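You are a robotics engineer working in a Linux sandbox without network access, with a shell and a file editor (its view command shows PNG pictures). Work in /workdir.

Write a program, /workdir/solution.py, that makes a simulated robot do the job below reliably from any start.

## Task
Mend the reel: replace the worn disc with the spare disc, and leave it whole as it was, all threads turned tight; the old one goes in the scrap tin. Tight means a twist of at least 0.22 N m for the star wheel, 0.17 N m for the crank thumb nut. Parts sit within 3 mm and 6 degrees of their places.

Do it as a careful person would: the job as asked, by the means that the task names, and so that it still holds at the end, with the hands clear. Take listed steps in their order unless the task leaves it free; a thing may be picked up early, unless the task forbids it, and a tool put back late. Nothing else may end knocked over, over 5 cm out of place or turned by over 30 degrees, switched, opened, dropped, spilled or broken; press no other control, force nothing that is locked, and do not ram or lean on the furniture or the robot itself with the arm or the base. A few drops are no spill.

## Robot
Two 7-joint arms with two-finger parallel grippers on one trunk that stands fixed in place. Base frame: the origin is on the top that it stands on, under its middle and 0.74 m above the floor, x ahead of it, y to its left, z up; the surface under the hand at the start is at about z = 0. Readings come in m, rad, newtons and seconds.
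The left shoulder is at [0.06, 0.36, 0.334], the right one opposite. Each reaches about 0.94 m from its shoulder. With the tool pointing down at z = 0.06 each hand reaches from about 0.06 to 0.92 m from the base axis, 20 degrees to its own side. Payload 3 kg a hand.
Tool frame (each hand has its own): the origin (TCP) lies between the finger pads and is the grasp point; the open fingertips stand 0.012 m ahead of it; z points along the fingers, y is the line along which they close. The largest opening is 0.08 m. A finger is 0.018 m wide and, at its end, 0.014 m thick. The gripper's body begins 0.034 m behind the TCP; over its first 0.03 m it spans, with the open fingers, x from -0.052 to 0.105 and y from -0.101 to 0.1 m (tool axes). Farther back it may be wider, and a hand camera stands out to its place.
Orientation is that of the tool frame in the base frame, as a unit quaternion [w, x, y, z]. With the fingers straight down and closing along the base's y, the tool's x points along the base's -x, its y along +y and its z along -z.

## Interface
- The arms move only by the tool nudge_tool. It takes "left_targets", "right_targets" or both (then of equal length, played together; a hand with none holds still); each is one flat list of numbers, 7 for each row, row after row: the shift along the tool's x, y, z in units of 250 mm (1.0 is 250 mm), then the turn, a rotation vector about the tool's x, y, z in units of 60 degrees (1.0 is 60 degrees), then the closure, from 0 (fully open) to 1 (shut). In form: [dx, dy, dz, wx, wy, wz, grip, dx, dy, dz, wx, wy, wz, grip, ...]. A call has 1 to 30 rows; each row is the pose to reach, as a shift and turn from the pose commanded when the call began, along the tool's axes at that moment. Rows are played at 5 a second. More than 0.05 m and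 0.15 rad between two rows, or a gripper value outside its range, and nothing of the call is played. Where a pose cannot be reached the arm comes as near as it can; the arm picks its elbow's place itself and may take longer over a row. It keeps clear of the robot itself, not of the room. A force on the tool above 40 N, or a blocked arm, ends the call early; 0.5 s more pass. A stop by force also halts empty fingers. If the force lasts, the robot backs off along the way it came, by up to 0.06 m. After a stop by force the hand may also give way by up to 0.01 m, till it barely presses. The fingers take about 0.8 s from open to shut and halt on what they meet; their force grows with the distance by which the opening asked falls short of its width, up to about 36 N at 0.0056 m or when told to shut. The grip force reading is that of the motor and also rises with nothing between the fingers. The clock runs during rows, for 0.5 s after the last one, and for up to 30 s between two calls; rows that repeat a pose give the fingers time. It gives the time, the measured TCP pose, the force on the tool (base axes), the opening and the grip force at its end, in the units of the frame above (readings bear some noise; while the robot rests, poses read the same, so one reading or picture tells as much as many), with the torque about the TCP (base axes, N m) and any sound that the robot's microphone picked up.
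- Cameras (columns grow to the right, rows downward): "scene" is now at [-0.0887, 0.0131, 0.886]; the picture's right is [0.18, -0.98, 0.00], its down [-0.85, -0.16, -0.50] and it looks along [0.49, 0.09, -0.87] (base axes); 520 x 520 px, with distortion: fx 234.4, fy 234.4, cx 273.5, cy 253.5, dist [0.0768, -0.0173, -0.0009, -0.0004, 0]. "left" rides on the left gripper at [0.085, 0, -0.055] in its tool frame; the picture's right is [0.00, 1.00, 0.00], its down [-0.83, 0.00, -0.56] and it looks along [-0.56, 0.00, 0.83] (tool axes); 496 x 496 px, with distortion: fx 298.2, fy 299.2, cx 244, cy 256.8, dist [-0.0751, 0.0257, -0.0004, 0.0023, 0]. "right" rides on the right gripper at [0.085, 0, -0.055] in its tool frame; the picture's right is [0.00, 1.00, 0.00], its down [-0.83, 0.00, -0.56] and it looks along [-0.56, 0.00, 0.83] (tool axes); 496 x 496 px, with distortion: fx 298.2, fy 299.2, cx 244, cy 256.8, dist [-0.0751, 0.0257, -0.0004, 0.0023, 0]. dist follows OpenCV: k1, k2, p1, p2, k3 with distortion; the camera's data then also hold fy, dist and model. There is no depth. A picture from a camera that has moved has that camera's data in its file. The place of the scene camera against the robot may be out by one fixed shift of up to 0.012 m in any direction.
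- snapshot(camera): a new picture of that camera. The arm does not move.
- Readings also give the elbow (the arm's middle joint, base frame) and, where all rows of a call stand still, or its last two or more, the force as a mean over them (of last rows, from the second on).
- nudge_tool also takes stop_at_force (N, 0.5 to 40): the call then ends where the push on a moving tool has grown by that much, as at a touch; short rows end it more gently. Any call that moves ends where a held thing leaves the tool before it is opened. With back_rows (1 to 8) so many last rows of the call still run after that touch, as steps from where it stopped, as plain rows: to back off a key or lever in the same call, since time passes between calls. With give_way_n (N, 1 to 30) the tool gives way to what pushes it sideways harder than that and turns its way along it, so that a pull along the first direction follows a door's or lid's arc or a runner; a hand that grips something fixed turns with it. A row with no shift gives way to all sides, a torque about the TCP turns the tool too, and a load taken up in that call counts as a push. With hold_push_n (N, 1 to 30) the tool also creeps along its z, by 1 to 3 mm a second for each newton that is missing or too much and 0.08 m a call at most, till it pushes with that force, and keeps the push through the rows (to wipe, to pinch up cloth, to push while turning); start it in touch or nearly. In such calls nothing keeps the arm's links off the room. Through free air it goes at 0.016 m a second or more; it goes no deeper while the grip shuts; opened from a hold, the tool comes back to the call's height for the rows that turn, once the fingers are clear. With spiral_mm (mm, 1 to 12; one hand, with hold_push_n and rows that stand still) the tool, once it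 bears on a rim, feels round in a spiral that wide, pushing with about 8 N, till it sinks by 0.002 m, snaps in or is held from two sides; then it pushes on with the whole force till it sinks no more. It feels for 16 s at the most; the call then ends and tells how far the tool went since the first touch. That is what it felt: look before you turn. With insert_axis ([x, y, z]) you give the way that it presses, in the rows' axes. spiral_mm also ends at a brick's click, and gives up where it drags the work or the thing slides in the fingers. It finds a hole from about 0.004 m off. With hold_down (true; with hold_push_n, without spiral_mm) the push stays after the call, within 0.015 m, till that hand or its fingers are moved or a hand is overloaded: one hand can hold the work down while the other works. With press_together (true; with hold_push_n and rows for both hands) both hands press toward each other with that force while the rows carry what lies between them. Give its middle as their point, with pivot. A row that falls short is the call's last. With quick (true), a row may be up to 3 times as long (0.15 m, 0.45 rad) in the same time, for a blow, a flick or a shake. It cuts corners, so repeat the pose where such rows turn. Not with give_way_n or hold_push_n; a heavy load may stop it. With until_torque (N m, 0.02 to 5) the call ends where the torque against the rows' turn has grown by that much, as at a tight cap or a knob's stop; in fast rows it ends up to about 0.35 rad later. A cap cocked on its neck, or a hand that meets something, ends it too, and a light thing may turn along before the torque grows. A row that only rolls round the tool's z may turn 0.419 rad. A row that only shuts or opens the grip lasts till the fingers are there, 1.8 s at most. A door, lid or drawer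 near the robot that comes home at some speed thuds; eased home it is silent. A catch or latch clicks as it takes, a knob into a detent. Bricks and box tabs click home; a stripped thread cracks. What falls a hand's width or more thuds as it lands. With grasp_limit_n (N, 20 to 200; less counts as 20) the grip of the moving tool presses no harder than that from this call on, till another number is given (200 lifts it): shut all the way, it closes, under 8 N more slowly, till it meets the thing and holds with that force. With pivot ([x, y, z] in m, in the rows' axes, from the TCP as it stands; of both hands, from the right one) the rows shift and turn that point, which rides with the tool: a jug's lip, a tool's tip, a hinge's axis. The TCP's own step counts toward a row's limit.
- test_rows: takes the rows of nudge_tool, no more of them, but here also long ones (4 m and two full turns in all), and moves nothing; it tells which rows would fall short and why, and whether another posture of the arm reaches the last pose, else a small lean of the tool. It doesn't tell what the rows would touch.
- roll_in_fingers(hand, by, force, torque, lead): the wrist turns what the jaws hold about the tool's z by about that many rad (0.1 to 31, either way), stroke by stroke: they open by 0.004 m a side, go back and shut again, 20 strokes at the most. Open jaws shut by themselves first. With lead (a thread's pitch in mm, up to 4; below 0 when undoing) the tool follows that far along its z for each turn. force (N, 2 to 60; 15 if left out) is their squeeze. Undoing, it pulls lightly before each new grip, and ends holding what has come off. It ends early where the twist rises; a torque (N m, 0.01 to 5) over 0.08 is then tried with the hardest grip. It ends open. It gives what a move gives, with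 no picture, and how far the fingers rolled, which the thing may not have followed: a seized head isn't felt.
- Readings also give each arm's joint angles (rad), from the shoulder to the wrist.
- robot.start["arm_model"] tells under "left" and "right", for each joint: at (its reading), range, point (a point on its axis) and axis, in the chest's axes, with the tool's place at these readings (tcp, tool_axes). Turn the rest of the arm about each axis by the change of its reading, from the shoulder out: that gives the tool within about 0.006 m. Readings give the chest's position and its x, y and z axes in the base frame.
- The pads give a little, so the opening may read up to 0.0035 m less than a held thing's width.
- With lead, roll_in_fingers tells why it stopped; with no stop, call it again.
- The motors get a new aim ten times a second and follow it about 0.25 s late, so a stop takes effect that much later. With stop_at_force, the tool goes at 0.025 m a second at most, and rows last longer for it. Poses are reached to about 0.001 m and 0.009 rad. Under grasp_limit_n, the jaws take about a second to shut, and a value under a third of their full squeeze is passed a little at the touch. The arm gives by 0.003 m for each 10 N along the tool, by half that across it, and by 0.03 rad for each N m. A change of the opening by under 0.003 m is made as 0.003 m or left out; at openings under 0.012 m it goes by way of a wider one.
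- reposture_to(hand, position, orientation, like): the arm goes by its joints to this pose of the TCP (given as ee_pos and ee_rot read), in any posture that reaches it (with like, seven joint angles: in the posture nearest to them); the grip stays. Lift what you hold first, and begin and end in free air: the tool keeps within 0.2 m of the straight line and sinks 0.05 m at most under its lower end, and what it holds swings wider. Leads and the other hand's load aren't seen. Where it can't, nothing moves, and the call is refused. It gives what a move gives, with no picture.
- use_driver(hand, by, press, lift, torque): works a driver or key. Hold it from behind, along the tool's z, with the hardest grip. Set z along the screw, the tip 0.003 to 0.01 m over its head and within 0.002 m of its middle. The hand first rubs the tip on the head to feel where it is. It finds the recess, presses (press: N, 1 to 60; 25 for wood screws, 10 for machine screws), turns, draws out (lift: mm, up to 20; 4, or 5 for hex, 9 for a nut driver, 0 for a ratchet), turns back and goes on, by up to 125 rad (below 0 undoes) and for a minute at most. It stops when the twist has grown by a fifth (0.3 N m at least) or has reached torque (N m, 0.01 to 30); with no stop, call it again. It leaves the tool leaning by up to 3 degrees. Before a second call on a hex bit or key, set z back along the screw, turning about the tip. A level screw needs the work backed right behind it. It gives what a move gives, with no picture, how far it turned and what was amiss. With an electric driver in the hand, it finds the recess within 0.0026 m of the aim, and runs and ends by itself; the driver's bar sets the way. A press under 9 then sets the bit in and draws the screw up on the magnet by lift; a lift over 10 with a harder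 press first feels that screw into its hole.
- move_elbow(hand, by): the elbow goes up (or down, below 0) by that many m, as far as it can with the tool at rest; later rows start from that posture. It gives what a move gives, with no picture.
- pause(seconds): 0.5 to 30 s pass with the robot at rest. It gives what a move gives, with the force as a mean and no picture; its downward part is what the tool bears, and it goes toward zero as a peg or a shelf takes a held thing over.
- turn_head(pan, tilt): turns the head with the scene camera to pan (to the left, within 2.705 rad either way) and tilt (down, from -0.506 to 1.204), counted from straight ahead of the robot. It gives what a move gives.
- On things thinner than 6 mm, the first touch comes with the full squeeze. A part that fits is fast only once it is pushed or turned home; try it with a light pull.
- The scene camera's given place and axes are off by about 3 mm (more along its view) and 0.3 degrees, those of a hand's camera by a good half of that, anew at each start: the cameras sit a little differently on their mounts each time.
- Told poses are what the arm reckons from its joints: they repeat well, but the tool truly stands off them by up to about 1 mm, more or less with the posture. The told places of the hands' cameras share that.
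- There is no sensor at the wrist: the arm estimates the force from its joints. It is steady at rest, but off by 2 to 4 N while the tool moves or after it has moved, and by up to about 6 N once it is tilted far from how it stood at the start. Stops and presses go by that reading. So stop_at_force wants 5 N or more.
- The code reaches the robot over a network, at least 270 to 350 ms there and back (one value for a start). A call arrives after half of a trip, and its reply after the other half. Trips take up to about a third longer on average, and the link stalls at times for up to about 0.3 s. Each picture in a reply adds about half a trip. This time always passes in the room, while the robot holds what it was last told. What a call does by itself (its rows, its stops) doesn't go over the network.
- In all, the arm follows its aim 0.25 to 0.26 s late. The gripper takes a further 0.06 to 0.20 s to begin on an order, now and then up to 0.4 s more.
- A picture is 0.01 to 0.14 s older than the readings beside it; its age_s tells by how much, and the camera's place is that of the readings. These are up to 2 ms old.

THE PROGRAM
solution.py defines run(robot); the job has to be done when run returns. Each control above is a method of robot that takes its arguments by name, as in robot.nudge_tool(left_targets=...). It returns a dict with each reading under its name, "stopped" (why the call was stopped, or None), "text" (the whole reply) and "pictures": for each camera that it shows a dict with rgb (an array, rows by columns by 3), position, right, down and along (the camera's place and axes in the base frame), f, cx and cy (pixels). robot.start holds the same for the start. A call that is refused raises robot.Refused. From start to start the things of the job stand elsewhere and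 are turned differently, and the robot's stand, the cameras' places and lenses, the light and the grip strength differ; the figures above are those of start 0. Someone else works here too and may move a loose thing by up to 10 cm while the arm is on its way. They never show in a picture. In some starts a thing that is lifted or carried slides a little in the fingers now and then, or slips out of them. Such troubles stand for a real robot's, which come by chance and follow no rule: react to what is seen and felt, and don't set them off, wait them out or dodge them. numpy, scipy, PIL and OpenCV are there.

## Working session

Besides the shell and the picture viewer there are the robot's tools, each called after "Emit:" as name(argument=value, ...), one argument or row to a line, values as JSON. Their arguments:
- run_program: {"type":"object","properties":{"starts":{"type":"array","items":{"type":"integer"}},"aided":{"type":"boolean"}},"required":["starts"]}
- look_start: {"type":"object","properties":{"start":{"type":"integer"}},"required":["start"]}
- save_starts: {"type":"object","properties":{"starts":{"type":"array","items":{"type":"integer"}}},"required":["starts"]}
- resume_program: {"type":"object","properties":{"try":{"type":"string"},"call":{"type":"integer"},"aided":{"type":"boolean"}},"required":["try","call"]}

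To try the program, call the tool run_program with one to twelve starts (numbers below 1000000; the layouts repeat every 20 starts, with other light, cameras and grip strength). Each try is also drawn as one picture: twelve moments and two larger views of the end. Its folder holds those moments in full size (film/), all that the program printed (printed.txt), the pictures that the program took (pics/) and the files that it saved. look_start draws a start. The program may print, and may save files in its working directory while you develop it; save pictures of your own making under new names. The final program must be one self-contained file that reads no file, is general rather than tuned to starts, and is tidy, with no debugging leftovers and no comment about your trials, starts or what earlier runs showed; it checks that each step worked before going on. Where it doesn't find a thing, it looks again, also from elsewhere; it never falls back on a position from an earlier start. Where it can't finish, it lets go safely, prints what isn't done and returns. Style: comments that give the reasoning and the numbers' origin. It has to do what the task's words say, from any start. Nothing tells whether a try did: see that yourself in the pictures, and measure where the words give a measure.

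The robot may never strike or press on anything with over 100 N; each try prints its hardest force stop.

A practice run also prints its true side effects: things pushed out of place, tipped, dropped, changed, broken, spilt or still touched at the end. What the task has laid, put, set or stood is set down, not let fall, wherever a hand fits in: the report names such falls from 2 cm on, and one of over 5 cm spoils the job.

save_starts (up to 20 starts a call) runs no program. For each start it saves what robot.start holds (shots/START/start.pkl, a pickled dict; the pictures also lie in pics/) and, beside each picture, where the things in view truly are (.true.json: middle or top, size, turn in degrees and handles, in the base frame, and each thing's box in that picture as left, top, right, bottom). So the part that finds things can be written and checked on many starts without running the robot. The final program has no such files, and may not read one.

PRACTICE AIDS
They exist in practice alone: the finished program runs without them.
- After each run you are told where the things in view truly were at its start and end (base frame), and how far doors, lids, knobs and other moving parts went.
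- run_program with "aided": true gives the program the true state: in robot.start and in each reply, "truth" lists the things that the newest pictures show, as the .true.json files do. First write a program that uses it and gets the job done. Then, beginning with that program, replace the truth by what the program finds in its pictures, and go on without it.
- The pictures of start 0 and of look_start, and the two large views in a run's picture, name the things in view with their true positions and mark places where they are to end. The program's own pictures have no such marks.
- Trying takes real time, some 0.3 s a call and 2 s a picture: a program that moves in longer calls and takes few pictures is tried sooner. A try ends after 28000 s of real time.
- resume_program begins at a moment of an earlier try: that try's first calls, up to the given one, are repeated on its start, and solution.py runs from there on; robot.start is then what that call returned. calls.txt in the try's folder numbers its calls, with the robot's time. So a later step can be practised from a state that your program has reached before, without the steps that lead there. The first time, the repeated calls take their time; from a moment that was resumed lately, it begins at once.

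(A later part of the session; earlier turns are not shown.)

```bash
cd /workdir; ls runs/021_start0; sed -n '1,50p;135,280p' runs/021_start0/trace.txt | cut -c1-175 | sed -e 's/remove\///; s/take_off\///'
```

```text
calls.txt
dev.pkl
film
film.png
pics
printed.txt
solution.py
trace.txt
1 t2 <module>/survey/move p 538.4 -145.5 431.2 h 179.9 F 0.1 1.1 -0.2 Tz -0.01 w 79.9 ff 0.1  
2 _run_module_as_main/_run_code/<module>/survey snapshot 1
3 t6 survey/look_down/go_over/swing/swing p 331.5 134.6 386.6 h -59.9 F -0.1 0.6 0.2 Tz -0.01 w 79.9 ff 0.1 q 1.19 0.26 0.05 1.60 -0.46 1.70 -0.82  
4 survey/look_down/go_over/can_reach test_rows every row is in reach
5 <module>/survey/look_down/look snapshot 2
6 t9 search/look_down/go_over/swing/swing p 352.5 39.5 386.7 h 269.9 F 1.1 1.6 0.8 Tz -0.07 w 79.9 ff 0.0 q 1.09 0.14 -0.03 1.73 -0.28 1.80 -0.50  
7 survey/search/look_down/go_over/can_reach test_rows every row is in reach
8 survey/search/look_down/look snapshot 3
9 t11 search/look_down/go_over/swing/swing p 352.4 39.6 386.7 h 270.0 F 1.0 1.5 0.8 Tz -0.07 w 79.9 ff 0.0 q 1.09 0.14 -0.03 1.73 -0.28 1.80 -0.50  
10 survey/search/look_down/go_over/can_reach test_rows every row is in reach
11 survey/search/look_down/look snapshot 4
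12 t15 survey/align/go_over/swing/swing p 352.2 99.8 339.4 h 192.6 F -0.3 -0.3 -0.6 Tz -0.07 w 79.9 ff 0.0 q 1.05 -0.01 -0.04 2.06 0.00 1.09 0.79  
13 survey/align/go_over/can_reach test_rows every row is in reach
14 t17 survey/align/move p 352.6 99.9 234.6 h 192.6 F -1.0 -1.6 1.9 Tz 0.01 w 79.9 ff 0.0  
15 <module>/survey/align/look snapshot 5
16 t19 align/go_over/rise/move p 351.7 100.0 340.4 h 192.6 F -0.3 1.8 0.2 Tz -0.25 w 79.9 ff 0.1 q 1.02 -0.01 -0.01 2.06 0.00 1.09 0.79  
17 t25 survey/align/go_over/swing/swing p 352.4 100.1 339.7 h 12.4 F -0.3 0.8 -1.2 Tz -0.1 w 79.9 ff 0.1 q 0.96 -0.01 0.04 2.06 0.00 1.09 -2.35  
18 survey/align/go_over/can_reach test_rows every row is in reach
19 t27 survey/align/move p 352.1 99.7 234.7 h 12.4 F 0.8 0.8 -0.4 Tz 0.01 w 79.9 ff 0.1  
20 <module>/survey/align/look snapshot 6
21 t29 align/go_over/rise/move p 352.1 100.1 340.1 h 12.4 F -0.3 0.5 -0.5 Tz -0.01 w 79.9 ff 0.1 q 0.93 -0.01 0.07 2.06 0.00 1.10 -2.35  
22 t32 survey/align/go_over/swing/swing p 352.0 99.6 339.8 h -47.6 F -1.2 0.8 -1.0 Tz -0.07 w 79.9 ff 0.1 q 1.21 0.19 0.04 1.85 -0.67 1.55 -0.89  
23 survey/align/go_over/can_reach test_rows every row is in reach
24 t34 survey/align/move p 352.5 99.6 234.8 h -47.5 F 0.8 1.0 -0.3 Tz -0.18 w 79.9 ff 0.0  
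25 <module>/survey/align/look snapshot 7
26 t37 align/go_over/rise/move p 351.6 100.0 340.3 h -47.5 F -0.8 1.6 -1.1 Tz -0.23 w 79.9 ff 0.0 q 1.18 0.19 0.07 1.85 -0.68 1.55 -0.89  
27 t40 survey/align/go_over/swing/swing p 351.9 100.2 340.0 h 192.5 F -1.1 0.8 -0.9 Tz -0.03 w 79.9 ff 0.0 q 0.86 0.39 -0.04 1.53 0.45 1.88 0.59  
28 survey/align/go_over/can_reach test_rows every row is in reach
29 t42 survey/align/move p 352.1 99.8 234.7 h 192.6 F -1.5 1.0 1.0 Tz 0.15 w 79.9 ff 0.0  
30 <module>/survey/align/look snapshot 8
31 t44 go_to_reel/go_over/rise/move p 351.9 100.0 340.2 h 192.6 F -1.0 1.6 0.6 Tz 0.07 w 79.9 ff 0.1 q 0.84 0.39 -0.01 1.53 0.44 1.87 0.59  
32 t46 reach_seat/go_to_reel/go_over/swing/swing p 351.9 100.0 340.2 h 234.2 F 0.7 0.7 -0.1 Tz -0.2 w 79.9 ff 0.0 q 0.94 -0.01 0.07 2.06 -0.00 1.09 0.06  
33 unscrew/reach_seat/go_to_reel/go_over/can_reach test_rows every row is in reach
34 t48 unscrew/reach_seat/jaws p 352.0 99.9 339.9 h 234.0 F 0.6 0.6 0.0 Tz -0.2 w 32.9 ff 0.1  
35 t50 unscrew/reach_seat/move p 352.1 100.3 219.4 h 234.0 F -0.3 -0.3 0.2 Tz 0.08 w 32.9 ff 0.1  
36 unscrew/reach_seat/look snapshot 9
37 t54 unscrew/reach_seat/feel p 352.1 100.2 184.2 h 234.0 F 0.1 0.3 0.1 Tz 0.03 w 32.9 ff 0.0  
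38 t55 unscrew/close_on/jaws p 352.3 100.0 184.3 h 234.0 F 0.1 -1.0 1.2 Tz 0.06 w 23.7 ff 36.2  
39 t58 unscrew p 352.8 100.0 184.6 h -53.8 F 3.4 1.0 0.7 Tz -0.01 w 23.7 ff 36.0  
40 t60 unscrew/regrip p 352.2 100.2 184.5 h 233.9 F 1.4 -0.5 0.5 Tz -0.03 w 32.9 ff 0.1  
41 t62 unscrew/regrip/close_on/jaws p 352.6 100.0 184.5 h 233.9 F 3.2 -1.0 1.4 Tz -0.05 w 23.7 ff 36.3  
42 t64 unscrew p 352.4 100.2 184.6 h -53.7 F 3.8 1.7 -0.5 Tz 0.03 w 23.7 ff 35.9  
43 t67 unscrew/regrip p 352.1 100.0 184.2 h 233.9 F -1.2 0.2 0.7 Tz 0.0 w 33.7 ff 0.0  
44 t69 unscrew/regrip/close_on/jaws p 352.3 99.8 184.2 h 234.0 F -0.5 -0.3 0.5 Tz -0.02 w 24.1 ff 36.0  
45 t71 unscrew p 352.9 99.8 184.5 h -53.7 F 2.9 2.6 -0.4 Tz -0.02 w 24.1 ff 36.6  
46 t74 unscrew/regrip p 352.4 100.2 184.3 h 233.9 F -1.0 0.1 -1.7 Tz -0.01 w 32.9 ff 0.0  
47 t75 unscrew/regrip/close_on/jaws p 352.5 100.1 184.2 h 234.0 F -0.6 -0.2 -1.4 Tz -0.01 w 23.7 ff 36.0  
48 t78 unscrew p 352.7 100.1 184.4 h -54.0 F -2.1 -0.5 1.3 Tz 0.02 w 23.7 ff 36.6  
49 t81 unscrew/regrip p 352.1 100.1 184.6 h 233.9 F -0.6 1.4 0.4 Tz -0.04 w 33.7 ff 0.0  
50 t82 unscrew/regrip/close_on/jaws p 352.2 100.1 184.6 h 233.9 F -0.9 1.5 0.7 Tz -0.03 w 24.1 ff 36.0  
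135 t254 unscrew/comes_away p 352.4 100.8 189.1 h -54.1 F -2.1 1.0 -0.9 Tz -0.07 w 23.3 ff 36.0  
136 t256 unscrew/regrip p 352.6 100.8 188.9 h 234.3 F -0.8 0.7 -0.8 Tz -0.04 w 33.3 ff 0.0  
137 t258 unscrew/regrip/close_on/jaws p 352.9 100.6 188.8 h 234.3 F 0.7 -0.4 -1.3 Tz 0.0 w 24.1 ff 36.1  
138 t260 unscrew p 352.6 100.5 189.4 h -53.9 F -1.0 0.5 -0.6 Tz -0.14 w 24.1 ff 36.4  
139 t262 unscrew/comes_away p 352.7 100.4 193.0 h -54.1 F 0.3 0.9 -1.5 Tz -0.16 w 24.1 ff 35.9  
140 t263 unscrew/comes_away/feel p 352.5 100.3 196.5 h -54.1 F -1.1 0.9 0.3 Tz -0.15 w 24.1 ff 36.2  
141 t265 lift_off/feel p 352.4 100.3 205.2 h -54.1 F -0.4 0.3 -1.6 Tz -0.09 w 24.1 ff 36.3  
142 off_in_grip/look snapshot 10
143 t267 set_down/go_over/rise/move p 352.5 99.9 340.7 h -54.1 F -1.2 0.7 -0.6 Tz -0.13 w 24.1 ff 36.3 q 0.71 -0.01 0.29 2.06 0.01 1.09 -1.20  
144 t271 set_down/go_over/swing/swing p 519.7 -180.6 339.9 h -0.3 F -0.1 1.1 -0.1 Tz -0.01 w 24.1 ff 35.8 q 0.44 -0.17 -0.07 2.24 -0.02 1.07 -2.75  
145 set_down/go_over/can_reach test_rows every row is in reach
146 t274 set_down/move p 519.7 -179.6 59.5 h 0.1 F 0.0 0.2 0.9 Tz 0.01 w 24.1 ff 36.0  
147 t278 set_down/lower/feel p 520.0 -180.0 14.2 h 0.1 F -0.2 -0.4 0.3 Tz -0.01 w 24.1 ff 36.5 l changed by as much as was asked; the commanded pose now lies on the row
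148 t279 set_down/let_go/jaws p 520.0 -180.0 14.1 h 0.1 F -0.4 -0.6 -0.3 Tz -0.01 w 32.9 ff 0.0  
149 t281 set_down/move p 519.5 -179.8 63.9 h 0.1 F -1.1 1.3 1.5 Tz -0.05 w 32.9 ff 0.0  
150 set_down/sight/look snapshot 11
151 t284 go_to_reel/go_over/rise/move p 519.4 -180.2 340.1 h 0.1 F -0.1 0.4 -0.9 Tz -0.09 w 32.9 ff 0.1 q 0.31 -0.17 0.06 2.24 0.01 1.07 -2.78  
152 t288 reach_seat/go_to_reel/go_over/swing/swing p 352.3 100.3 339.9 h 269.7 F -1.6 0.9 1.4 Tz 0.13 w 32.9 ff 0.1 q 0.79 -0.01 0.21 2.06 0.00 1.09 -0.56  
153 reach_seat/go_to_reel/go_over/can_reach test_rows every row is in reach
154 t290 reach_seat/jaws p 352.6 100.1 340.1 h 269.8 F -1.4 0.8 1.1 Tz 0.12 w 36.3 ff 0.1  
155 t292 reach_seat/move p 353.0 100.2 220.0 h 269.8 F 0.5 0.5 -0.1 Tz 0.06 w 36.3 ff 0.1  
156 reach_seat/look snapshot 12
157 t296 reach_seat/feel p 352.7 100.3 174.4 h 269.8 F -0.2 -0.5 0.2 Tz 0.14 w 36.3 ff 0.0  
158 t297 close_on/jaws p 352.7 100.3 174.5 h 269.8 F -0.6 -0.3 0.0 Tz 0.14 w 21.8 ff 36.2  
159 t300 lift_off/feel p 352.8 99.7 203.7 h 269.8 F 0.8 0.9 -2.0 Tz -0.14 w 21.8 ff 36.0  
160 off_in_grip/look snapshot 13
161 t302 set_down/go_over/rise/move p 352.0 100.5 340.0 h 269.8 F -0.8 0.2 -1.5 Tz -0.15 w 21.8 ff 36.1 q 0.76 -0.01 0.24 2.06 0.00 1.09 -0.56  
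162 t308 set_down/go_over/swing/swing p 199.9 80.2 340.5 h 39.8 F -0.2 0.8 -0.4 Tz -0.06 w 21.8 ff 36.1 q 1.23 -0.26 0.03 2.34 0.01 1.07 -2.58  
163 set_down/go_over/can_reach test_rows every row is in reach
164 t311 set_down/move p 199.9 80.1 58.2 h 39.6 F -1.2 1.3 -0.6 Tz -0.15 w 21.8 ff 36.1  
165 t315 set_down/lower/feel p 200.4 80.3 13.4 h 39.8 F -1.3 -1.6 3.5 Tz 0.16 w 21.8 ff 36.1 l changed by as much as was asked; the commanded pose now lies on the row's
166 t316 set_down/let_go/jaws p 200.4 80.2 13.4 h 40.1 F -0.4 -1.1 0.4 Tz 0.15 w 35.5 ff 0.1  
167 t318 set_down/move p 199.9 79.9 63.1 h 40.1 F -1.6 1.7 0.2 Tz 0.02 w 35.5 ff 0.0  
168 set_down/sight/look snapshot 14
169 t321 go_to_reel/go_over/rise/move p 200.1 79.8 340.4 h 40.1 F 0.2 1.1 0.1 Tz -0.16 w 35.5 ff 0.0 q 1.24 -0.26 0.02 2.34 0.01 1.07 -2.58  
170 t327 unscrew/go_to_reel/go_over/swing/swing p 353.5 105.3 339.5 h 174.3 F -0.3 0.4 0.6 Tz -0.18 w 35.5 ff 0.0 q 0.91 0.00 0.10 2.04 -0.00 1.10 1.11  
171 unscrew/go_to_reel/go_over/can_reach test_rows every row is in reach
172 t329 unscrew/move p 352.7 104.8 219.6 h 174.4 F 0.4 -0.4 -1.0 Tz 0.0 w 35.5 ff 0.1  
173 unscrew/sight/look snapshot 15
174 t332 go_to_reel/go_over/rise/move p 353.0 105.0 340.2 h 174.4 F -0.9 0.0 0.1 Tz -0.12 w 35.5 ff 0.2 q 0.88 0.00 0.13 2.04 -0.00 1.10 1.11  
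175 t334 reach_seat/go_to_reel/go_over/swing/swing p 356.1 104.3 339.7 h 143.9 F -1.1 1.4 -0.2 Tz -0.14 w 35.5 ff 0.1 q 0.87 0.01 0.13 2.04 -0.00 1.10 1.64  
176 unscrew/reach_seat/go_to_reel/go_over/can_reach test_rows every row is in reach
177 t336 unscrew/reach_seat/jaws p 356.0 104.4 339.6 h 144.0 F -1.1 1.3 0.1 Tz -0.14 w 75.9 ff 0.0  
178 t338 unscrew/reach_seat/move p 356.0 104.4 219.9 h 144.0 F -0.5 0.6 -0.2 Tz -0.01 w 75.9 ff 0.1  
179 unscrew/reach_seat/look snapshot 16
180 t342 unscrew/reach_seat/feel p 355.4 104.4 162.2 h 144.0 F -0.7 0.5 0.4 Tz 0.05 w 75.9 ff 0.1  
181 t344 unscrew/close_on/jaws p 355.0 103.9 162.2 h 144.0 F -2.1 1.7 0.7 Tz -0.12 w 45.5 ff 36.1  
182 t350 unscrew p 352.9 95.7 162.8 h 0.5 F -1.2 4.2 0.3 Tz -0.15 w 45.5 ff 35.4  
183 t354 unscrew/regrip p 355.2 104.4 163.6 h 144.0 F 0.9 -1.1 0.2 Tz -0.04 w 76.2 ff 0.1  
184 t356 unscrew/regrip/close_on/jaws p 354.9 103.8 163.4 h 144.1 F -1.6 -2.3 0.3 Tz -0.04 w 45.5 ff 35.5  
185 t363 unscrew p 353.1 95.9 164.2 h 0.2 F 3.6 4.9 0.7 Tz -0.11 w 45.5 ff 36.0  
186 t367 unscrew/regrip p 355.3 104.0 163.6 h 144.0 F 0.4 0.9 0.3 Tz -0.03 w 76.6 ff 0.0  
187 t369 unscrew/regrip/close_on/jaws p 355.1 103.6 163.5 h 144.0 F 0.5 -2.8 -0.3 Tz 0.06 w 45.5 ff 35.9  
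188 t375 unscrew p 352.7 95.9 164.5 h 0.1 F 4.8 4.5 -0.4 Tz 0.01 w 45.5 ff 35.5  
189 t380 unscrew/regrip p 355.0 104.1 165.2 h 143.9 F -1.5 0.6 1.0 Tz -0.09 w 76.6 ff 0.0  
190 t382 unscrew/regrip/close_on/jaws p 354.8 104.0 165.1 h 143.9 F -0.9 -0.3 0.7 Tz -0.06 w 45.5 ff 35.8  
191 t388 unscrew p 353.0 95.8 166.0 h 0.3 F 2.3 3.8 -0.3 Tz -0.03 w 45.5 ff 35.5  
192 t392 unscrew/regrip p 354.4 104.5 165.4 h 144.1 F -0.5 -0.6 -0.6 Tz 0.01 w 76.2 ff 0.0  
193 t394 unscrew/regrip/close_on/jaws p 354.3 104.2 165.3 h 144.1 F -2.9 -2.8 1.0 Tz 0.02 w 45.5 ff 35.8  
194 t400 unscrew p 353.4 96.0 166.4 h 0.1 F 1.9 1.4 -1.1 Tz -0.01 w 45.5 ff 35.3  
195 t404 unscrew/regrip p 355.1 104.7 166.4 h 144.0 F -0.3 -1.6 0.9 Tz 0.08 w 76.2 ff 0.0  
196 t406 unscrew/regrip/close_on/jaws p 354.6 103.9 166.4 h 144.1 F -0.7 -4.9 0.7 Tz 0.09 w 45.5 ff 36.1  
197 t413 unscrew p 353.2 95.7 167.1 h 0.0 F 3.9 0.9 -1.4 Tz 0.02 w 45.5 ff 35.5  
198 t417 unscrew/regrip p 354.4 104.1 167.5 h 144.1 F 0.1 -0.1 0.0 Tz 0.02 w 76.2 ff 0.0  
199 t419 unscrew/regrip/close_on/jaws p 354.1 104.6 167.3 h 144.1 F -2.4 -2.5 0.4 Tz 0.01 w 45.5 ff 35.8  
200 t425 unscrew p 353.9 95.9 168.1 h -0.2 F 4.7 3.3 -2.6 Tz -0.08 w 45.5 ff 35.2  
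201 t430 unscrew/regrip p 354.0 104.9 167.8 h 143.9 F -1.3 0.0 0.6 Tz 0.05 w 76.2 ff 0.0  
202 t432 unscrew/regrip/close_on/jaws p 354.4 104.4 167.7 h 144.0 F 0.0 -0.9 0.1 Tz -0.01 w 45.5 ff 35.5  
203 t438 unscrew p 353.5 95.8 168.4 h 0.1 F 5.0 0.2 -1.5 Tz -0.1 w 45.5 ff 35.4  
204 t439 unscrew/comes_away p 353.5 95.7 168.5 h 0.1 F 6.8 3.5 -9.0 Tz -0.1 w 45.5 ff 35.7  
205 t440 unscrew/comes_away p 353.5 95.8 168.4 h 0.1 F 4.8 0.5 -1.5 Tz -0.1 w 45.5 ff 35.4  
206 t445 unscrew/regrip p 354.4 104.3 168.4 h 144.1 F -1.0 0.1 -0.1 Tz 0.0 w 76.2 ff 0.0  
207 t447 unscrew/regrip/close_on/jaws p 354.4 104.2 168.5 h 144.3 F -0.7 0.4 0.2 Tz 0.03 w 45.5 ff 35.2  
208 t453 unscrew p 353.2 95.9 169.5 h 0.0 F 2.9 2.7 -0.8 Tz -0.01 w 45.5 ff 35.9  
209 t455 unscrew/comes_away p 353.2 95.9 169.5 h 0.0 F 6.8 6.6 -8.9 Tz -0.02 w 45.5 ff 36.0  
210 t456 unscrew/comes_away p 353.2 95.9 169.5 h 0.0 F 5.4 4.0 -0.8 Tz -0.01 w 45.5 ff 35.8  
211 t460 unscrew/regrip p 354.5 104.7 169.5 h 143.9 F -0.5 -1.6 1.0 Tz -0.03 w 76.2 ff 0.1  
212 t462 unscrew/regrip/close_on/jaws p 354.1 104.2 169.3 h 143.9 F -0.4 0.0 0.8 Tz -0.07 w 45.5 ff 35.8  
213 t469 unscrew p 353.4 95.9 170.5 h -0.1 F 4.8 2.4 -0.5 Tz -0.13 w 45.5 ff 35.8  
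214 t470 unscrew/comes_away p 353.4 95.9 170.5 h -0.1 F 6.3 6.2 -10.3 Tz -0.12 w 45.5 ff 35.2  
215 t471 unscrew/comes_away p 353.4 95.9 170.5 h -0.1 F 4.3 3.3 -3.0 Tz -0.14 w 45.5 ff 35.4  
216 t476 unscrew/regrip p 353.8 104.5 170.6 h 144.1 F 0.0 0.8 0.2 Tz -0.12 w 76.2 ff 0.0  
217 t478 unscrew/regrip/close_on/jaws p 354.0 104.6 170.5 h 144.1 F 0.2 0.8 0.5 Tz -0.13 w 45.5 ff 36.1  
218 t484 unscrew p 353.3 95.8 172.4 h 0.2 F 3.2 2.2 0.3 Tz -0.15 w 45.5 ff 35.2  
219 t485 unscrew/comes_away p 352.7 95.7 175.2 h 0.3 F 4.6 0.9 -2.8 Tz -0.19 w 45.5 ff 34.7  
220 t486 unscrew/comes_away/feel p 352.9 95.6 178.8 h 0.2 F 6.4 1.4 -4.2 Tz -0.18 w 45.5 ff 35.3  
221 t489 lift_off/feel p 351.6 95.6 205.4 h 0.1 F -0.5 1.0 -1.5 Tz -0.13 w 45.5 ff 35.5  
222 off_in_grip/look snapshot 17
223 t491 set_down/go_over/rise/move p 351.2 95.6 341.0 h 0.1 F -0.3 1.2 -0.5 Tz 0.04 w 45.5 ff 35.0 q 0.13 -0.04 0.86 2.08 0.04 1.09 -2.17  
224 t498 set_down/go_over/swing/swing p 504.0 -277.2 340.5 h 120.3 F -0.6 1.3 -0.3 Tz 0.01 w 45.5 ff 34.8 q 0.17 -0.29 0.02 2.37 0.00 1.06 1.22  
225 set_down/go_over/can_reach test_rows every row is in reach
226 t501 set_down/move p 504.0 -277.8 58.5 h 119.9 F 0.6 0.8 0.5 Tz 0.03 w 45.5 ff 35.4  
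227 t504 set_down/lower/feel p 504.5 -277.7 13.6 h 119.7 F -0.5 0.4 -0.3 Tz -0.01 w 45.5 ff 35.6 l changed by as much as was asked; the commanded pose now lies on the r
228 t506 set_down/let_go/jaws p 504.6 -277.7 13.5 h 119.7 F -0.3 0.1 -0.5 Tz 0.0 w 76.2 ff 0.0  
229 t508 set_down/move p 504.2 -277.7 63.6 h 119.7 F -0.7 0.4 0.0 Tz -0.04 w 76.2 ff 0.1  
230 set_down/sight/look snapshot 18
231 t511 go_to_reel/go_over/rise/move p 503.4 -277.2 339.9 h 119.7 F -0.4 -0.3 -0.6 Tz -0.16 w 76.2 ff 0.1 q 0.16 -0.30 0.02 2.37 0.01 1.06 1.23  
232 t517 reach_seat/go_to_reel/go_over/swing/swing p 351.9 100.8 340.4 h 30.3 F 0.3 0.8 1.7 Tz -0.07 w 76.2 ff 0.0 q 0.78 -0.01 0.22 2.06 0.00 1.09 -2.66  
233 reach_seat/go_to_reel/go_over/can_reach test_rows every row is in reach
234 t519 reach_seat/jaws p 351.9 100.7 340.3 h 30.1 F 0.1 0.9 1.5 Tz -0.08 w 31.8 ff 0.1  
235 t521 reach_seat/move p 352.2 100.5 219.8 h 30.1 F -1.9 1.9 0.6 Tz 0.06 w 31.8 ff 0.0  
236 reach_seat/look snapshot 19
237 t526 reach_seat/feel p 352.1 100.6 147.8 h 30.1 F -0.7 0.2 0.8 Tz -0.14 w 31.8 ff 0.0  
238 t528 close_on/jaws p 352.2 100.6 147.9 h 30.1 F -0.5 0.5 0.8 Tz -0.14 w 16.6 ff 35.9  
239 t531 lift_off/feel p 352.0 100.6 204.8 h 30.1 F 0.4 -0.2 -0.4 Tz -0.25 w 16.6 ff 36.3  
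240 off_in_grip/look snapshot 20
241 t534 set_down/go_over/rise/move p 351.7 99.8 340.4 h 30.1 F 0.6 1.0 -0.4 Tz -0.09 w 16.6 ff 35.9 q 0.73 -0.01 0.27 2.06 0.00 1.09 -2.66  
242 t537 set_down/go_over/swing/swing p 540.5 -120.1 339.7 h -79.4 F -1.2 0.6 -0.7 Tz -0.05 w 16.6 ff 36.1 q 0.43 -0.04 0.03 2.09 0.00 1.08 -1.29  
243 set_down/go_over/can_reach test_rows every row is in reach
244 t540 set_down/move p 539.8 -119.9 59.6 h -80.0 F 1.5 -0.6 -0.7 Tz 0.0 w 16.6 ff 36.1  
245 t544 set_down/lower/feel p 540.2 -119.8 14.7 h -80.0 F 0.6 0.4 1.9 Tz 0.05 w 16.3 ff 35.9 l changed by as much as was asked; the commanded pose now lies on the row'
246 t545 set_down/let_go/jaws p 540.2 -119.9 14.6 h -80.0 F 0.5 0.0 1.6 Tz 0.04 w 32.2 ff 0.1  
247 t547 set_down/move p 539.9 -120.0 64.7 h -80.0 F 0.9 1.1 -1.6 Tz -0.17 w 32.2 ff 0.0  
248 set_down/sight/look snapshot 21
249 t550 go_to_reel/go_over/rise/move p 540.0 -119.9 340.6 h -80.0 F -0.4 0.4 -1.0 Tz -0.13 w 32.2 ff 0.0 q 0.41 -0.04 0.06 2.09 0.00 1.09 -1.28  
250 t552 reach_seat/go_to_reel/go_over/swing/swing p 350.8 102.2 340.0 h -60.0 F -0.6 0.0 -0.5 Tz -0.18 w 32.2 ff 0.1 q 1.19 0.29 0.04 1.71 -0.58 1.70 -0.77  
251 reach_seat/go_to_reel/go_over/can_reach test_rows every row is in reach
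252 t554 reach_seat/jaws p 351.1 102.0 340.0 h -60.0 F -0.3 -0.6 -0.6 Tz -0.2 w 70.3 ff 0.0  
253 t556 reach_seat/move p 350.9 102.2 219.8 h -60.0 F 0.2 1.4 -0.4 Tz -0.07 w 70.3 ff 0.1  
254 reach_seat/look snapshot 22
255 t563 reach_seat/feel p 350.9 102.5 113.6 h -60.1 F 0.4 0.7 1.3 Tz -0.12 w 70.3 ff 0.0  
256 t565 close_on/jaws p 350.7 102.5 113.9 h -60.0 F 0.2 0.8 1.5 Tz -0.12 w 54.0 ff 35.9  
257 t568 lift_off/feel p 350.6 101.9 140.1 h -60.0 F 0.5 -0.3 0.0 Tz -0.13 w 54.0 ff 36.0 l changed by as much as was asked; the commanded pose now lies on the
258 t570 lift_off p 350.8 102.5 142.3 h -60.0 F 0.0 0.6 -2.1 Tz -0.12 w 54.0 ff 36.2  
259 t572 lift_off/feel p 350.9 102.2 149.1 h -60.0 F -0.5 1.3 -0.5 Tz -0.03 w 54.0 ff 36.4 l changed by as much as was asked; the commanded pose now lies on th
260 t575 lift_off p 350.7 102.0 150.7 h -60.0 F -0.3 0.9 -1.6 Tz -0.01 w 54.0 ff 36.3  
261 t579 lift_off/feel p 351.2 101.9 207.2 h -60.0 F 0.9 -0.6 -1.2 Tz -0.29 w 54.0 ff 36.2  
262 off_in_grip/look snapshot 23
263 t581 set_down/go_over/rise/move p 350.5 101.8 340.0 h -60.0 F 0.9 0.9 0.1 Tz -0.18 w 54.0 ff 35.6 q 1.16 0.28 0.07 1.71 -0.59 1.70 -0.77  
264 t585 set_down/go_over/swing/swing p 381.6 -301.5 339.8 h 140.1 F -0.5 0.9 -1.0 Tz 0.09 w 54.0 ff 35.9 q -0.09 -0.28 -0.01 2.37 0.42 1.72 0.52  
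265 set_down/go_over/can_reach test_rows every row is in reach
266 t588 set_down/move p 381.8 -301.3 61.4 h 140.1 F -2.0 -0.4 -1.4 Tz -0.15 w 54.0 ff 35.8  
267 t592 set_down/lower/feel p 381.7 -301.5 16.8 h 140.1 F -0.8 0.7 1.0 Tz 0.0 w 54.0 ff 35.9 l changed by as much as was asked; the commanded pose now lies on the row'
268 t593 set_down/let_go/jaws p 381.6 -301.5 16.8 h 140.2 F -1.1 0.8 0.9 Tz 0.0 w 69.9 ff 0.1  
269 t594 set_down/move p 381.6 -301.0 66.7 h 140.1 F -0.7 -0.2 -2.4 Tz -0.24 w 69.9 ff 0.0  
270 set_down/sight/look snapshot 24
271 t598 go_to_reel/go_over/rise/move p 381.6 -301.0 340.6 h 140.2 F -2.0 1.1 0.0 Tz -0.13 w 69.9 ff 0.1 q -0.08 -0.28 -0.01 2.37 0.41 1.72 0.52  
272 t601 reach_seat/go_to_reel/go_over/swing/swing p 350.3 102.3 340.1 h -60.0 F 0.2 0.2 0.7 Tz -0.1 w 69.9 ff 0.0 q 1.19 0.29 0.05 1.71 -0.58 1.71 -0.77  
273 reach_seat/go_to_reel/go_over/can_reach test_rows every row is in reach
274 t603 reach_seat/jaws p 350.6 101.9 340.1 h -60.2 F 0.0 0.4 1.0 Tz -0.1 w 59.9 ff 0.1  
275 t604 reach_seat/move p 350.7 102.1 220.2 h -60.2 F 0.0 1.4 0.4 Tz 0.03 w 59.9 ff 0.0  
276 reach_seat/look snapshot 25
277 t611 reach_seat/feel p 350.8 102.5 120.5 h -60.2 F 0.0 -0.5 0.8 Tz -0.04 w 59.9 ff 0.0  
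278 t613 close_on/jaws p 350.7 102.5 120.5 h -60.1 F 0.7 -1.0 1.3 Tz -0.06 w 41.4 ff 36.3  
279 t614 close_on/jaws p 350.7 102.5 120.5 h -60.1 F 0.7 -1.0 1.1 Tz -0.05 w 59.6 ff 0.0  
280 _run_module_as_main/_run_code/<module>/look snapshot 26
```

```bash
cd /workdir; ls; ls src dev; wc -l src/*.py dev/*.py; cat src/a_head.py
```

```text
dev
pics
runs
shots
solution.py
src
start0
tab.py
dev:
build.py
cam.py
e1.py
e10.py
e11.py
e12.py
e13.py
e14.py
e15.py
e16.py
e17.py
e2.py
e3.py
e4.py
e5.py
e6.py
e7.py
e8.py
e9.py
harness.py
lib0.py
lib1.py
mont.py
plan_test.py
stub.py

src:
a_head.py
b_arm.py
c_room.py
e_job.py
  153 src/a_head.py
  153 src/b_arm.py
  196 src/c_room.py
  415 src/e_job.py
    9 dev/build.py
   31 dev/cam.py
   18 dev/e1.py
   21 dev/e10.py
   25 dev/e11.py
   30 dev/e12.py
   37 dev/e13.py
   32 dev/e14.py
   24 dev/e15.py
   22 dev/e16.py
   19 dev/e17.py
   22 dev/e2.py
   20 dev/e3.py
   30 dev/e4.py
   21 dev/e5.py
   32 dev/e6.py
   18 dev/e7.py
   20 dev/e8.py
    8 dev/e9.py
   49 dev/harness.py
  130 dev/lib0.py
  128 dev/lib1.py
   18 dev/mont.py
   54 dev/plan_test.py
   33 dev/stub.py
 1768 total
"""Mend the trolling reel: swap the worn drag disc for the spare and build the reel up again.

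The stack on the shaft is, from the top: thumb nut, crank, star wheel, sleeve, cover, pressure
plate, worn disc. The right hand takes these off one by one and stands them on the bench, lays the
worn disc in the tin, and puts the spare disc and the others back in reverse order.

Lengths are in m and angles in degrees, except in the outline models, which are drawn in mm.
"""
from dataclasses import dataclass
from itertools import islice

import cv2
import numpy as np
from scipy.spatial.transform import Rotation

MM = 0.001
UP = np.array([0.0, 0.0, 1.0])


class Trouble(Exception):
    """A step did not work; the text says which."""


class Slipped(Trouble):
    """The part in the hand has left the fingers."""


def spin(angle):
    """Rotation about the vertical, counter-clockwise from above."""
    return Rotation.from_euler('z', angle, degrees=True).as_matrix()


def wrap(angle, period=360.0):
    return (angle + period / 2) % period - period / 2


def bearing(v):
    return float(np.degrees(np.arctan2(v[1], v[0])))


def hand_axes(heading, tilt=0.0):
    """Tool axes with the camera on the side `heading`, the fingers leaning `tilt` that way."""
    lean = Rotation.from_euler('y', tilt, degrees=True).as_matrix()
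    return spin(heading) @ np.diag([1.0, -1.0, -1.0]) @ lean


def heading_of(axes):
    return bearing(axes[:, 1]) + 90.0


def circle(x, y, radius, count=24):
    a = np.arange(count) * 2 * np.pi / count
    return np.c_[x + radius * np.cos(a), y + radius * np.sin(a)]


def box(x0, x1, y0, y1):
    return np.array([[x0, y0], [x1, y0], [x1, y1], [x0, y1]], float)


# ---------------------------------------------------------------------------------------------
# The things. Sizes and heights are measured on the reel; its frame has the origin on the bench
# under the shaft, x toward the crank's knob and y toward the black foot.

STUD_TOP = 0.176    # tip of the shaft
HOVER = 0.34        # travel height: the leaflet's 0.265, the load, and 0.05 that a swing may sink
TIN_FLOOR = 0.004
TIN_OPENING = 0.054
CAMERA = np.array([0.085, 0.0, -0.055])   # in tool axes
CAMERA_TILT = 34.0  # the lean at which it looks straight down
# The palm would meet the tip of the shaft before upright fingers reach the lowest four parts.
# Leaning this much it passes the shaft by 20 mm and still clears the bench.
LEAN = 45.0


@dataclass(frozen=True, eq=False)
class Thing:
    name: str
    solids: list            # (footprint in mm, top in mm), for keeping clear of it
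    seat: float = 0.0       # height of its underside on the reel
    width: float = 0.0      # what the jaws read on it
    opening: float = 0.0    # jaws while passing it
    hold: float = 0.0       # height of the pads' middle over its underside
    tilt: float = 0.0       # lean of the hand that fits it
    aside: float = 0.0      # its axis lies this far along the jaws' line from their middle
    period: float = 0.0     # it looks the same after this turn; 0 for round things
    twist: float = 0.0      # its direction less the hand's heading when gripped

    def anchor(self, tilt):
        """Middle of the underside, in tool axes, when well gripped. The pads' middle is 3 mm
        ahead of the TCP."""
        return np.array([0.0, self.aside, 3 * MM]) + hand_axes(0, tilt).T @ (-self.hold * UP)


def round_solid(radius, top):
    return [(circle(0, 0, radius), top)]


# Upright pads reach 9 mm below their middle and leaning ones 12.8 mm, so each `hold` leaves 1 to
# 3 mm to whatever the part rests on.
NUT = Thing('thumb nut', round_solid(13, 16), 0.169, 0.024, 0.033, 0.012)
CRANK = Thing('crank', [(box(-41, 66, -11, 11), 23), (circle(55, 0, 11), 38)],
              0.161, 0.022, 0.036, 0.0105, period=360)
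# One pad takes an arm's tip (28 mm out) and the other sits in the notch opposite (18 mm out).
# That grip locks by its shape, whereas a grip on two tips slides off under torque.
STAR = Thing('star wheel', round_solid(29, 11), 0.149, 0.045, 0.076, 0.0105,
             aside=-5 * MM, period=72, twist=-90)
SLEEVE = Thing('sleeve', round_solid(9, 16), 0.133, 0.017, 0.032, 0.012)
COVER = Thing('cover', round_solid(28, 36), 0.097, 0.055, 0.070, 0.015, LEAN)
PLATE = Thing('pressure plate', round_solid(23, 16), 0.105, 0.045, 0.060, 0.0138, LEAN)
WORN = Thing('worn disc', round_solid(23, 9), 0.096, 0.045, 0.060, 0.0138, LEAN)
SPARE = Thing('spare disc', round_solid(23, 9), 0.096, 0.045, 0.060, 0.0138, LEAN)
STACK = (NUT, CRANK, STAR, SLEEVE, COVER, PLATE, WORN)


@dataclass(frozen=True)
class Thread:
    start: float    # height of the part's underside where the thread takes it
    length: float   # turn from there to the seat; both threads are right-handed
    sweep: float    # turn of one stroke
    tight: float    # twist that the task asks for, N m
    aim: float      # twist to be read: readings scatter by 0.07 N m, a mean of three by 0.04


# Round the nut the fingers have 36 degrees either way between the crank's knob and counterweight.
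# The star's stroke is three of its five arms, so that every grip is the same.
THREADS = {NUT: Thread(0.174, 1900, 72, 0.17, 0.28), STAR: Thread(0.157, 2300, 216, 0.22, 0.34)}

REEL = Thing('reel', [(box(-75, 75, -45, 117), 14), (circle(0, 18, 54), 89),
                      (box(-45, 45, 60, 100), 92), (circle(0, 0, 26), 96), (circle(0, 0, 6), 176)],
             period=360)
TIN = Thing('scrap tin', [(box(x0, x1, y0, y1), 28) for x0, x1, y0, y1 in (
    (-55, 55, -45, -42), (-55, 55, 42, 45), (-55, -52, -45, 45), (52, 55, -45, 45))], period=180)
# The leaflet stands as a tent, 420 mm long, 193 mm deep and 265 mm high.
LEAFLET = Thing('leaflet', [(box(-212, 212, -98 * k / 20, 98 * k / 20), 268 * (21 - k) / 20)
                            for k in range(1, 21)], period=180)


@dataclass
class Place:
    """Where a thing is: the middle of its underside, and its direction."""
    at: np.ndarray
    yaw: float = 0.0


@dataclass
class Held:
    """What the hand carries: its underside in tool axes, its direction against the heading."""
    part: Thing
    anchor: np.ndarray
    twist: float
    tilt: float
```

```bash
cd /workdir; cat src/b_arm.py
```

```text
# ---------------------------------------------------------------------------------------------
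# Moving the arm

class Arm:
    """One arm. Rows count from the pose last commanded, which the robot does not tell, and under
    load that is not the measured one; so it is kept here, as `p` and `axes`."""

    def __init__(self, robot, side):
        self.robot, self.side, self.reply = robot, side, robot.start
        self.p, self.axes = self.measured()
        self.grip = 0.0
        model = robot.start['arm_model'][side]
        chest = np.array(robot.start['chest position'])
        self.rest = np.array(model['at'])
        self.limits = np.array(model['range'])
        self.joints = np.array(model['point']) + chest
        self.hinges = np.array(model['axis']) / np.linalg.norm(model['axis'], axis=1)[:, None]
        self.rest_tcp = np.array(model['tcp']) + chest
        self.rest_axes = Rotation.from_matrix(np.array(model['tool_axes']).T).as_matrix()

    def read(self, name):
        return self.reply[f'{self.side}_{name}']

    def measured(self):
        w, x, y, z = self.read('ee_rot')
        return np.array(self.read('ee_pos')), Rotation.from_quat([x, y, z, w]).as_matrix()

    def forward(self, angles):
        """TCP, tool axes, and a point on and the direction of each joint's axis."""
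        turn, shift, points, hinges = np.eye(3), np.zeros(3), [], []
        for joint, hinge, angle in zip(self.joints, self.hinges, angles - self.rest):
            points.append(turn @ joint + shift)
            hinges.append(turn @ hinge)
            step = cv2.Rodrigues(hinges[-1] * angle)[0]
            turn, shift = step @ turn, step @ (shift - points[-1]) + points[-1]
        return turn @ self.rest_tcp + shift, turn @ self.rest_axes, np.array(points), np.array(hinges)

    def easy_heading(self, p):
        """The heading at which the last joint is in the middle of its range."""
        return bearing(p - self.joints[0]) + 225.0

    def posture(self, p, axes, angles=None):
        """Elbow-up joint angles for a pose, 0.15 rad inside their limits; None if there are none."""
        low, high = self.limits[:, 0] + 0.15, self.limits[:, 1] - 0.15
        if angles is None:
            roll = self.limits[6].mean() - np.radians(wrap(heading_of(axes) - self.easy_heading(p)))
            angles = np.array([np.radians(bearing(p - self.joints[0])), 0.1, 0, 2.1, 0, 1.0, roll])
        for step in range(40):
            tcp, now, points, hinges = self.forward(angles)
            miss = np.r_[p - tcp, 0.3 * cv2.Rodrigues(axes @ now.T)[0].ravel()]
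            jacobian = np.r_[np.cross(hinges, tcp - points).T, 0.3 * hinges.T]
            inverse = jacobian.T @ np.linalg.inv(jacobian @ jacobian.T + 1e-4 * np.eye(6))
            change = inverse @ miss
            if step < 28:
                # The spare freedom keeps the elbow over the arm and the joints off their limits.
                wish = 0.5 * (np.maximum(0, low + 0.3 - angles) - np.maximum(0, angles - high + 0.3))
                wish[2] -= 0.3 * angles[2]
                change += wish - inverse @ jacobian @ wish
            angles = np.clip(angles + change * min(1, 0.4 / (np.abs(change).max() + 1e-9)), low, high)
        # Nothing is known of the room beside the robot, so the arm stays within its stand's width.
        inside = points[:, 1].min() > self.joints[0, 1] - 0.09
        return angles if inside and np.linalg.norm(miss) < 0.5 * MM else None

    def rows(self, poses):
        return [float(v) for p, axes, grip in poses for v in np.r_[
            self.axes.T @ (p - self.p) / 0.25,
            Rotation.from_matrix(self.axes.T @ axes).as_rotvec() / (np.pi / 3), grip]]

    def play(self, poses, **options):
        """Go through (TCP, axes, grip) poses; False if one of the options ended that early."""
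        for first in range(0, len(poses), 30):
            batch = poses[first:first + 30]
            self.reply = self.robot.nudge_tool(**{f'{self.side}_targets': self.rows(batch)}, **options)
            goal, axes, self.grip = batch[-1]
            stop = self.reply['stopped']
            if not stop:
                self.p, self.axes = goal, axes
                if np.linalg.norm(self.measured()[0] - goal) > 0.008:
                    self.p, self.axes = self.measured()
                    raise Trouble('the arm fell short of a pose')
                continue
            if "row's line" in stop:
                way = (goal - self.p) / (np.linalg.norm(goal - self.p) + 1e-9)
                self.p = self.p + way * (way @ (self.measured()[0] - self.p))
            else:
                self.p, self.axes = self.measured()
            if 'left the tool' in stop:
                raise Slipped('a part slipped out of the fingers')
            if not options or 'limit' in stop:
                raise Trouble(f'the arm was {stop}')
            return False
        return True

    def line(self, p, step):
        count = max(1, int(np.ceil(np.linalg.norm(p - self.p) / step)))
        return [(self.p + (p - self.p) * i / count, self.axes, self.grip) for i in range(1, count + 1)]

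    def move(self, p):
        """Straight through free air. The arm lags by a row, so the last one is given twice."""
        poses = self.line(p, 0.04)
        self.play(poses + poses[-1:])

    def steer(self, p, axes):
        """A short move with a turn about the vertical."""
        turn = wrap(heading_of(axes) - heading_of(self.axes))
        count = int(max(abs(turn) / 8, np.linalg.norm(p - self.p) / 0.04)) + 1
        poses = [(self.p + (p - self.p) * i / count, spin(turn * i / count) @ self.axes, self.grip)
                 for i in range(1, count + 1)]
        self.play(poses + poses[-1:])

    def feel(self, z, force=5.0):
        """Straight up or down to height z; False if something was met on the way."""
        return self.play(self.line(np.r_[self.p[:2], z], 4 * MM), stop_at_force=force)

    def rise(self, z):
        if self.p[2] < z - MM:
            self.move(np.r_[self.p[:2], z])

    def jaws(self, opening):
        self.play([(self.p, self.axes, 1 - opening / 0.08)])
        return self.read('opening')

    def swing(self, p, axes, angles):
        """To a pose by the joints. This also ends any drift of the elbow and of the kept pose."""
        x, y, z, w = Rotation.from_matrix(axes).as_quat().tolist()
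        try:
            self.reply = self.robot.reposture_to(
                hand=self.side, position=p.tolist(), orientation=[w, x, y, z], like=angles.tolist())
        except self.robot.Refused:
            return False
        there = not self.reply['stopped'] and np.linalg.norm(self.measured()[0] - p) < 0.005
        self.p, self.axes = (p, axes) if there else self.measured()
        return there

    def can_reach(self, p):
        """Whether the way straight to p is clear of the robot's own body and limits."""
        rows = self.rows(self.line(p, 0.04))
        return 'every row is in reach' in self.robot.test_rows(**{f'{self.side}_targets': rows})['text']

    def roll(self, angle):
        """Round the tool's own upright axis, where rows may be 24 degrees."""
        count = int(np.ceil(abs(angle) / 23))
        return [(self.p, spin(angle * i / count) @ self.axes, self.grip) for i in range(1, count + 1)]

    def orbit(self, centre, angle, climb):
        """Round an upright thread through `centre`; rows that also shift may turn 8.6 degrees."""
        poses = []
        for a in np.linspace(0, angle, int(np.ceil(abs(angle) / 8)) + 1)[1:]:
            p = centre + spin(a) @ (self.p - centre) + UP * climb * a / angle
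            poses.append((p, spin(a) @ self.axes, self.grip))
        return poses
```

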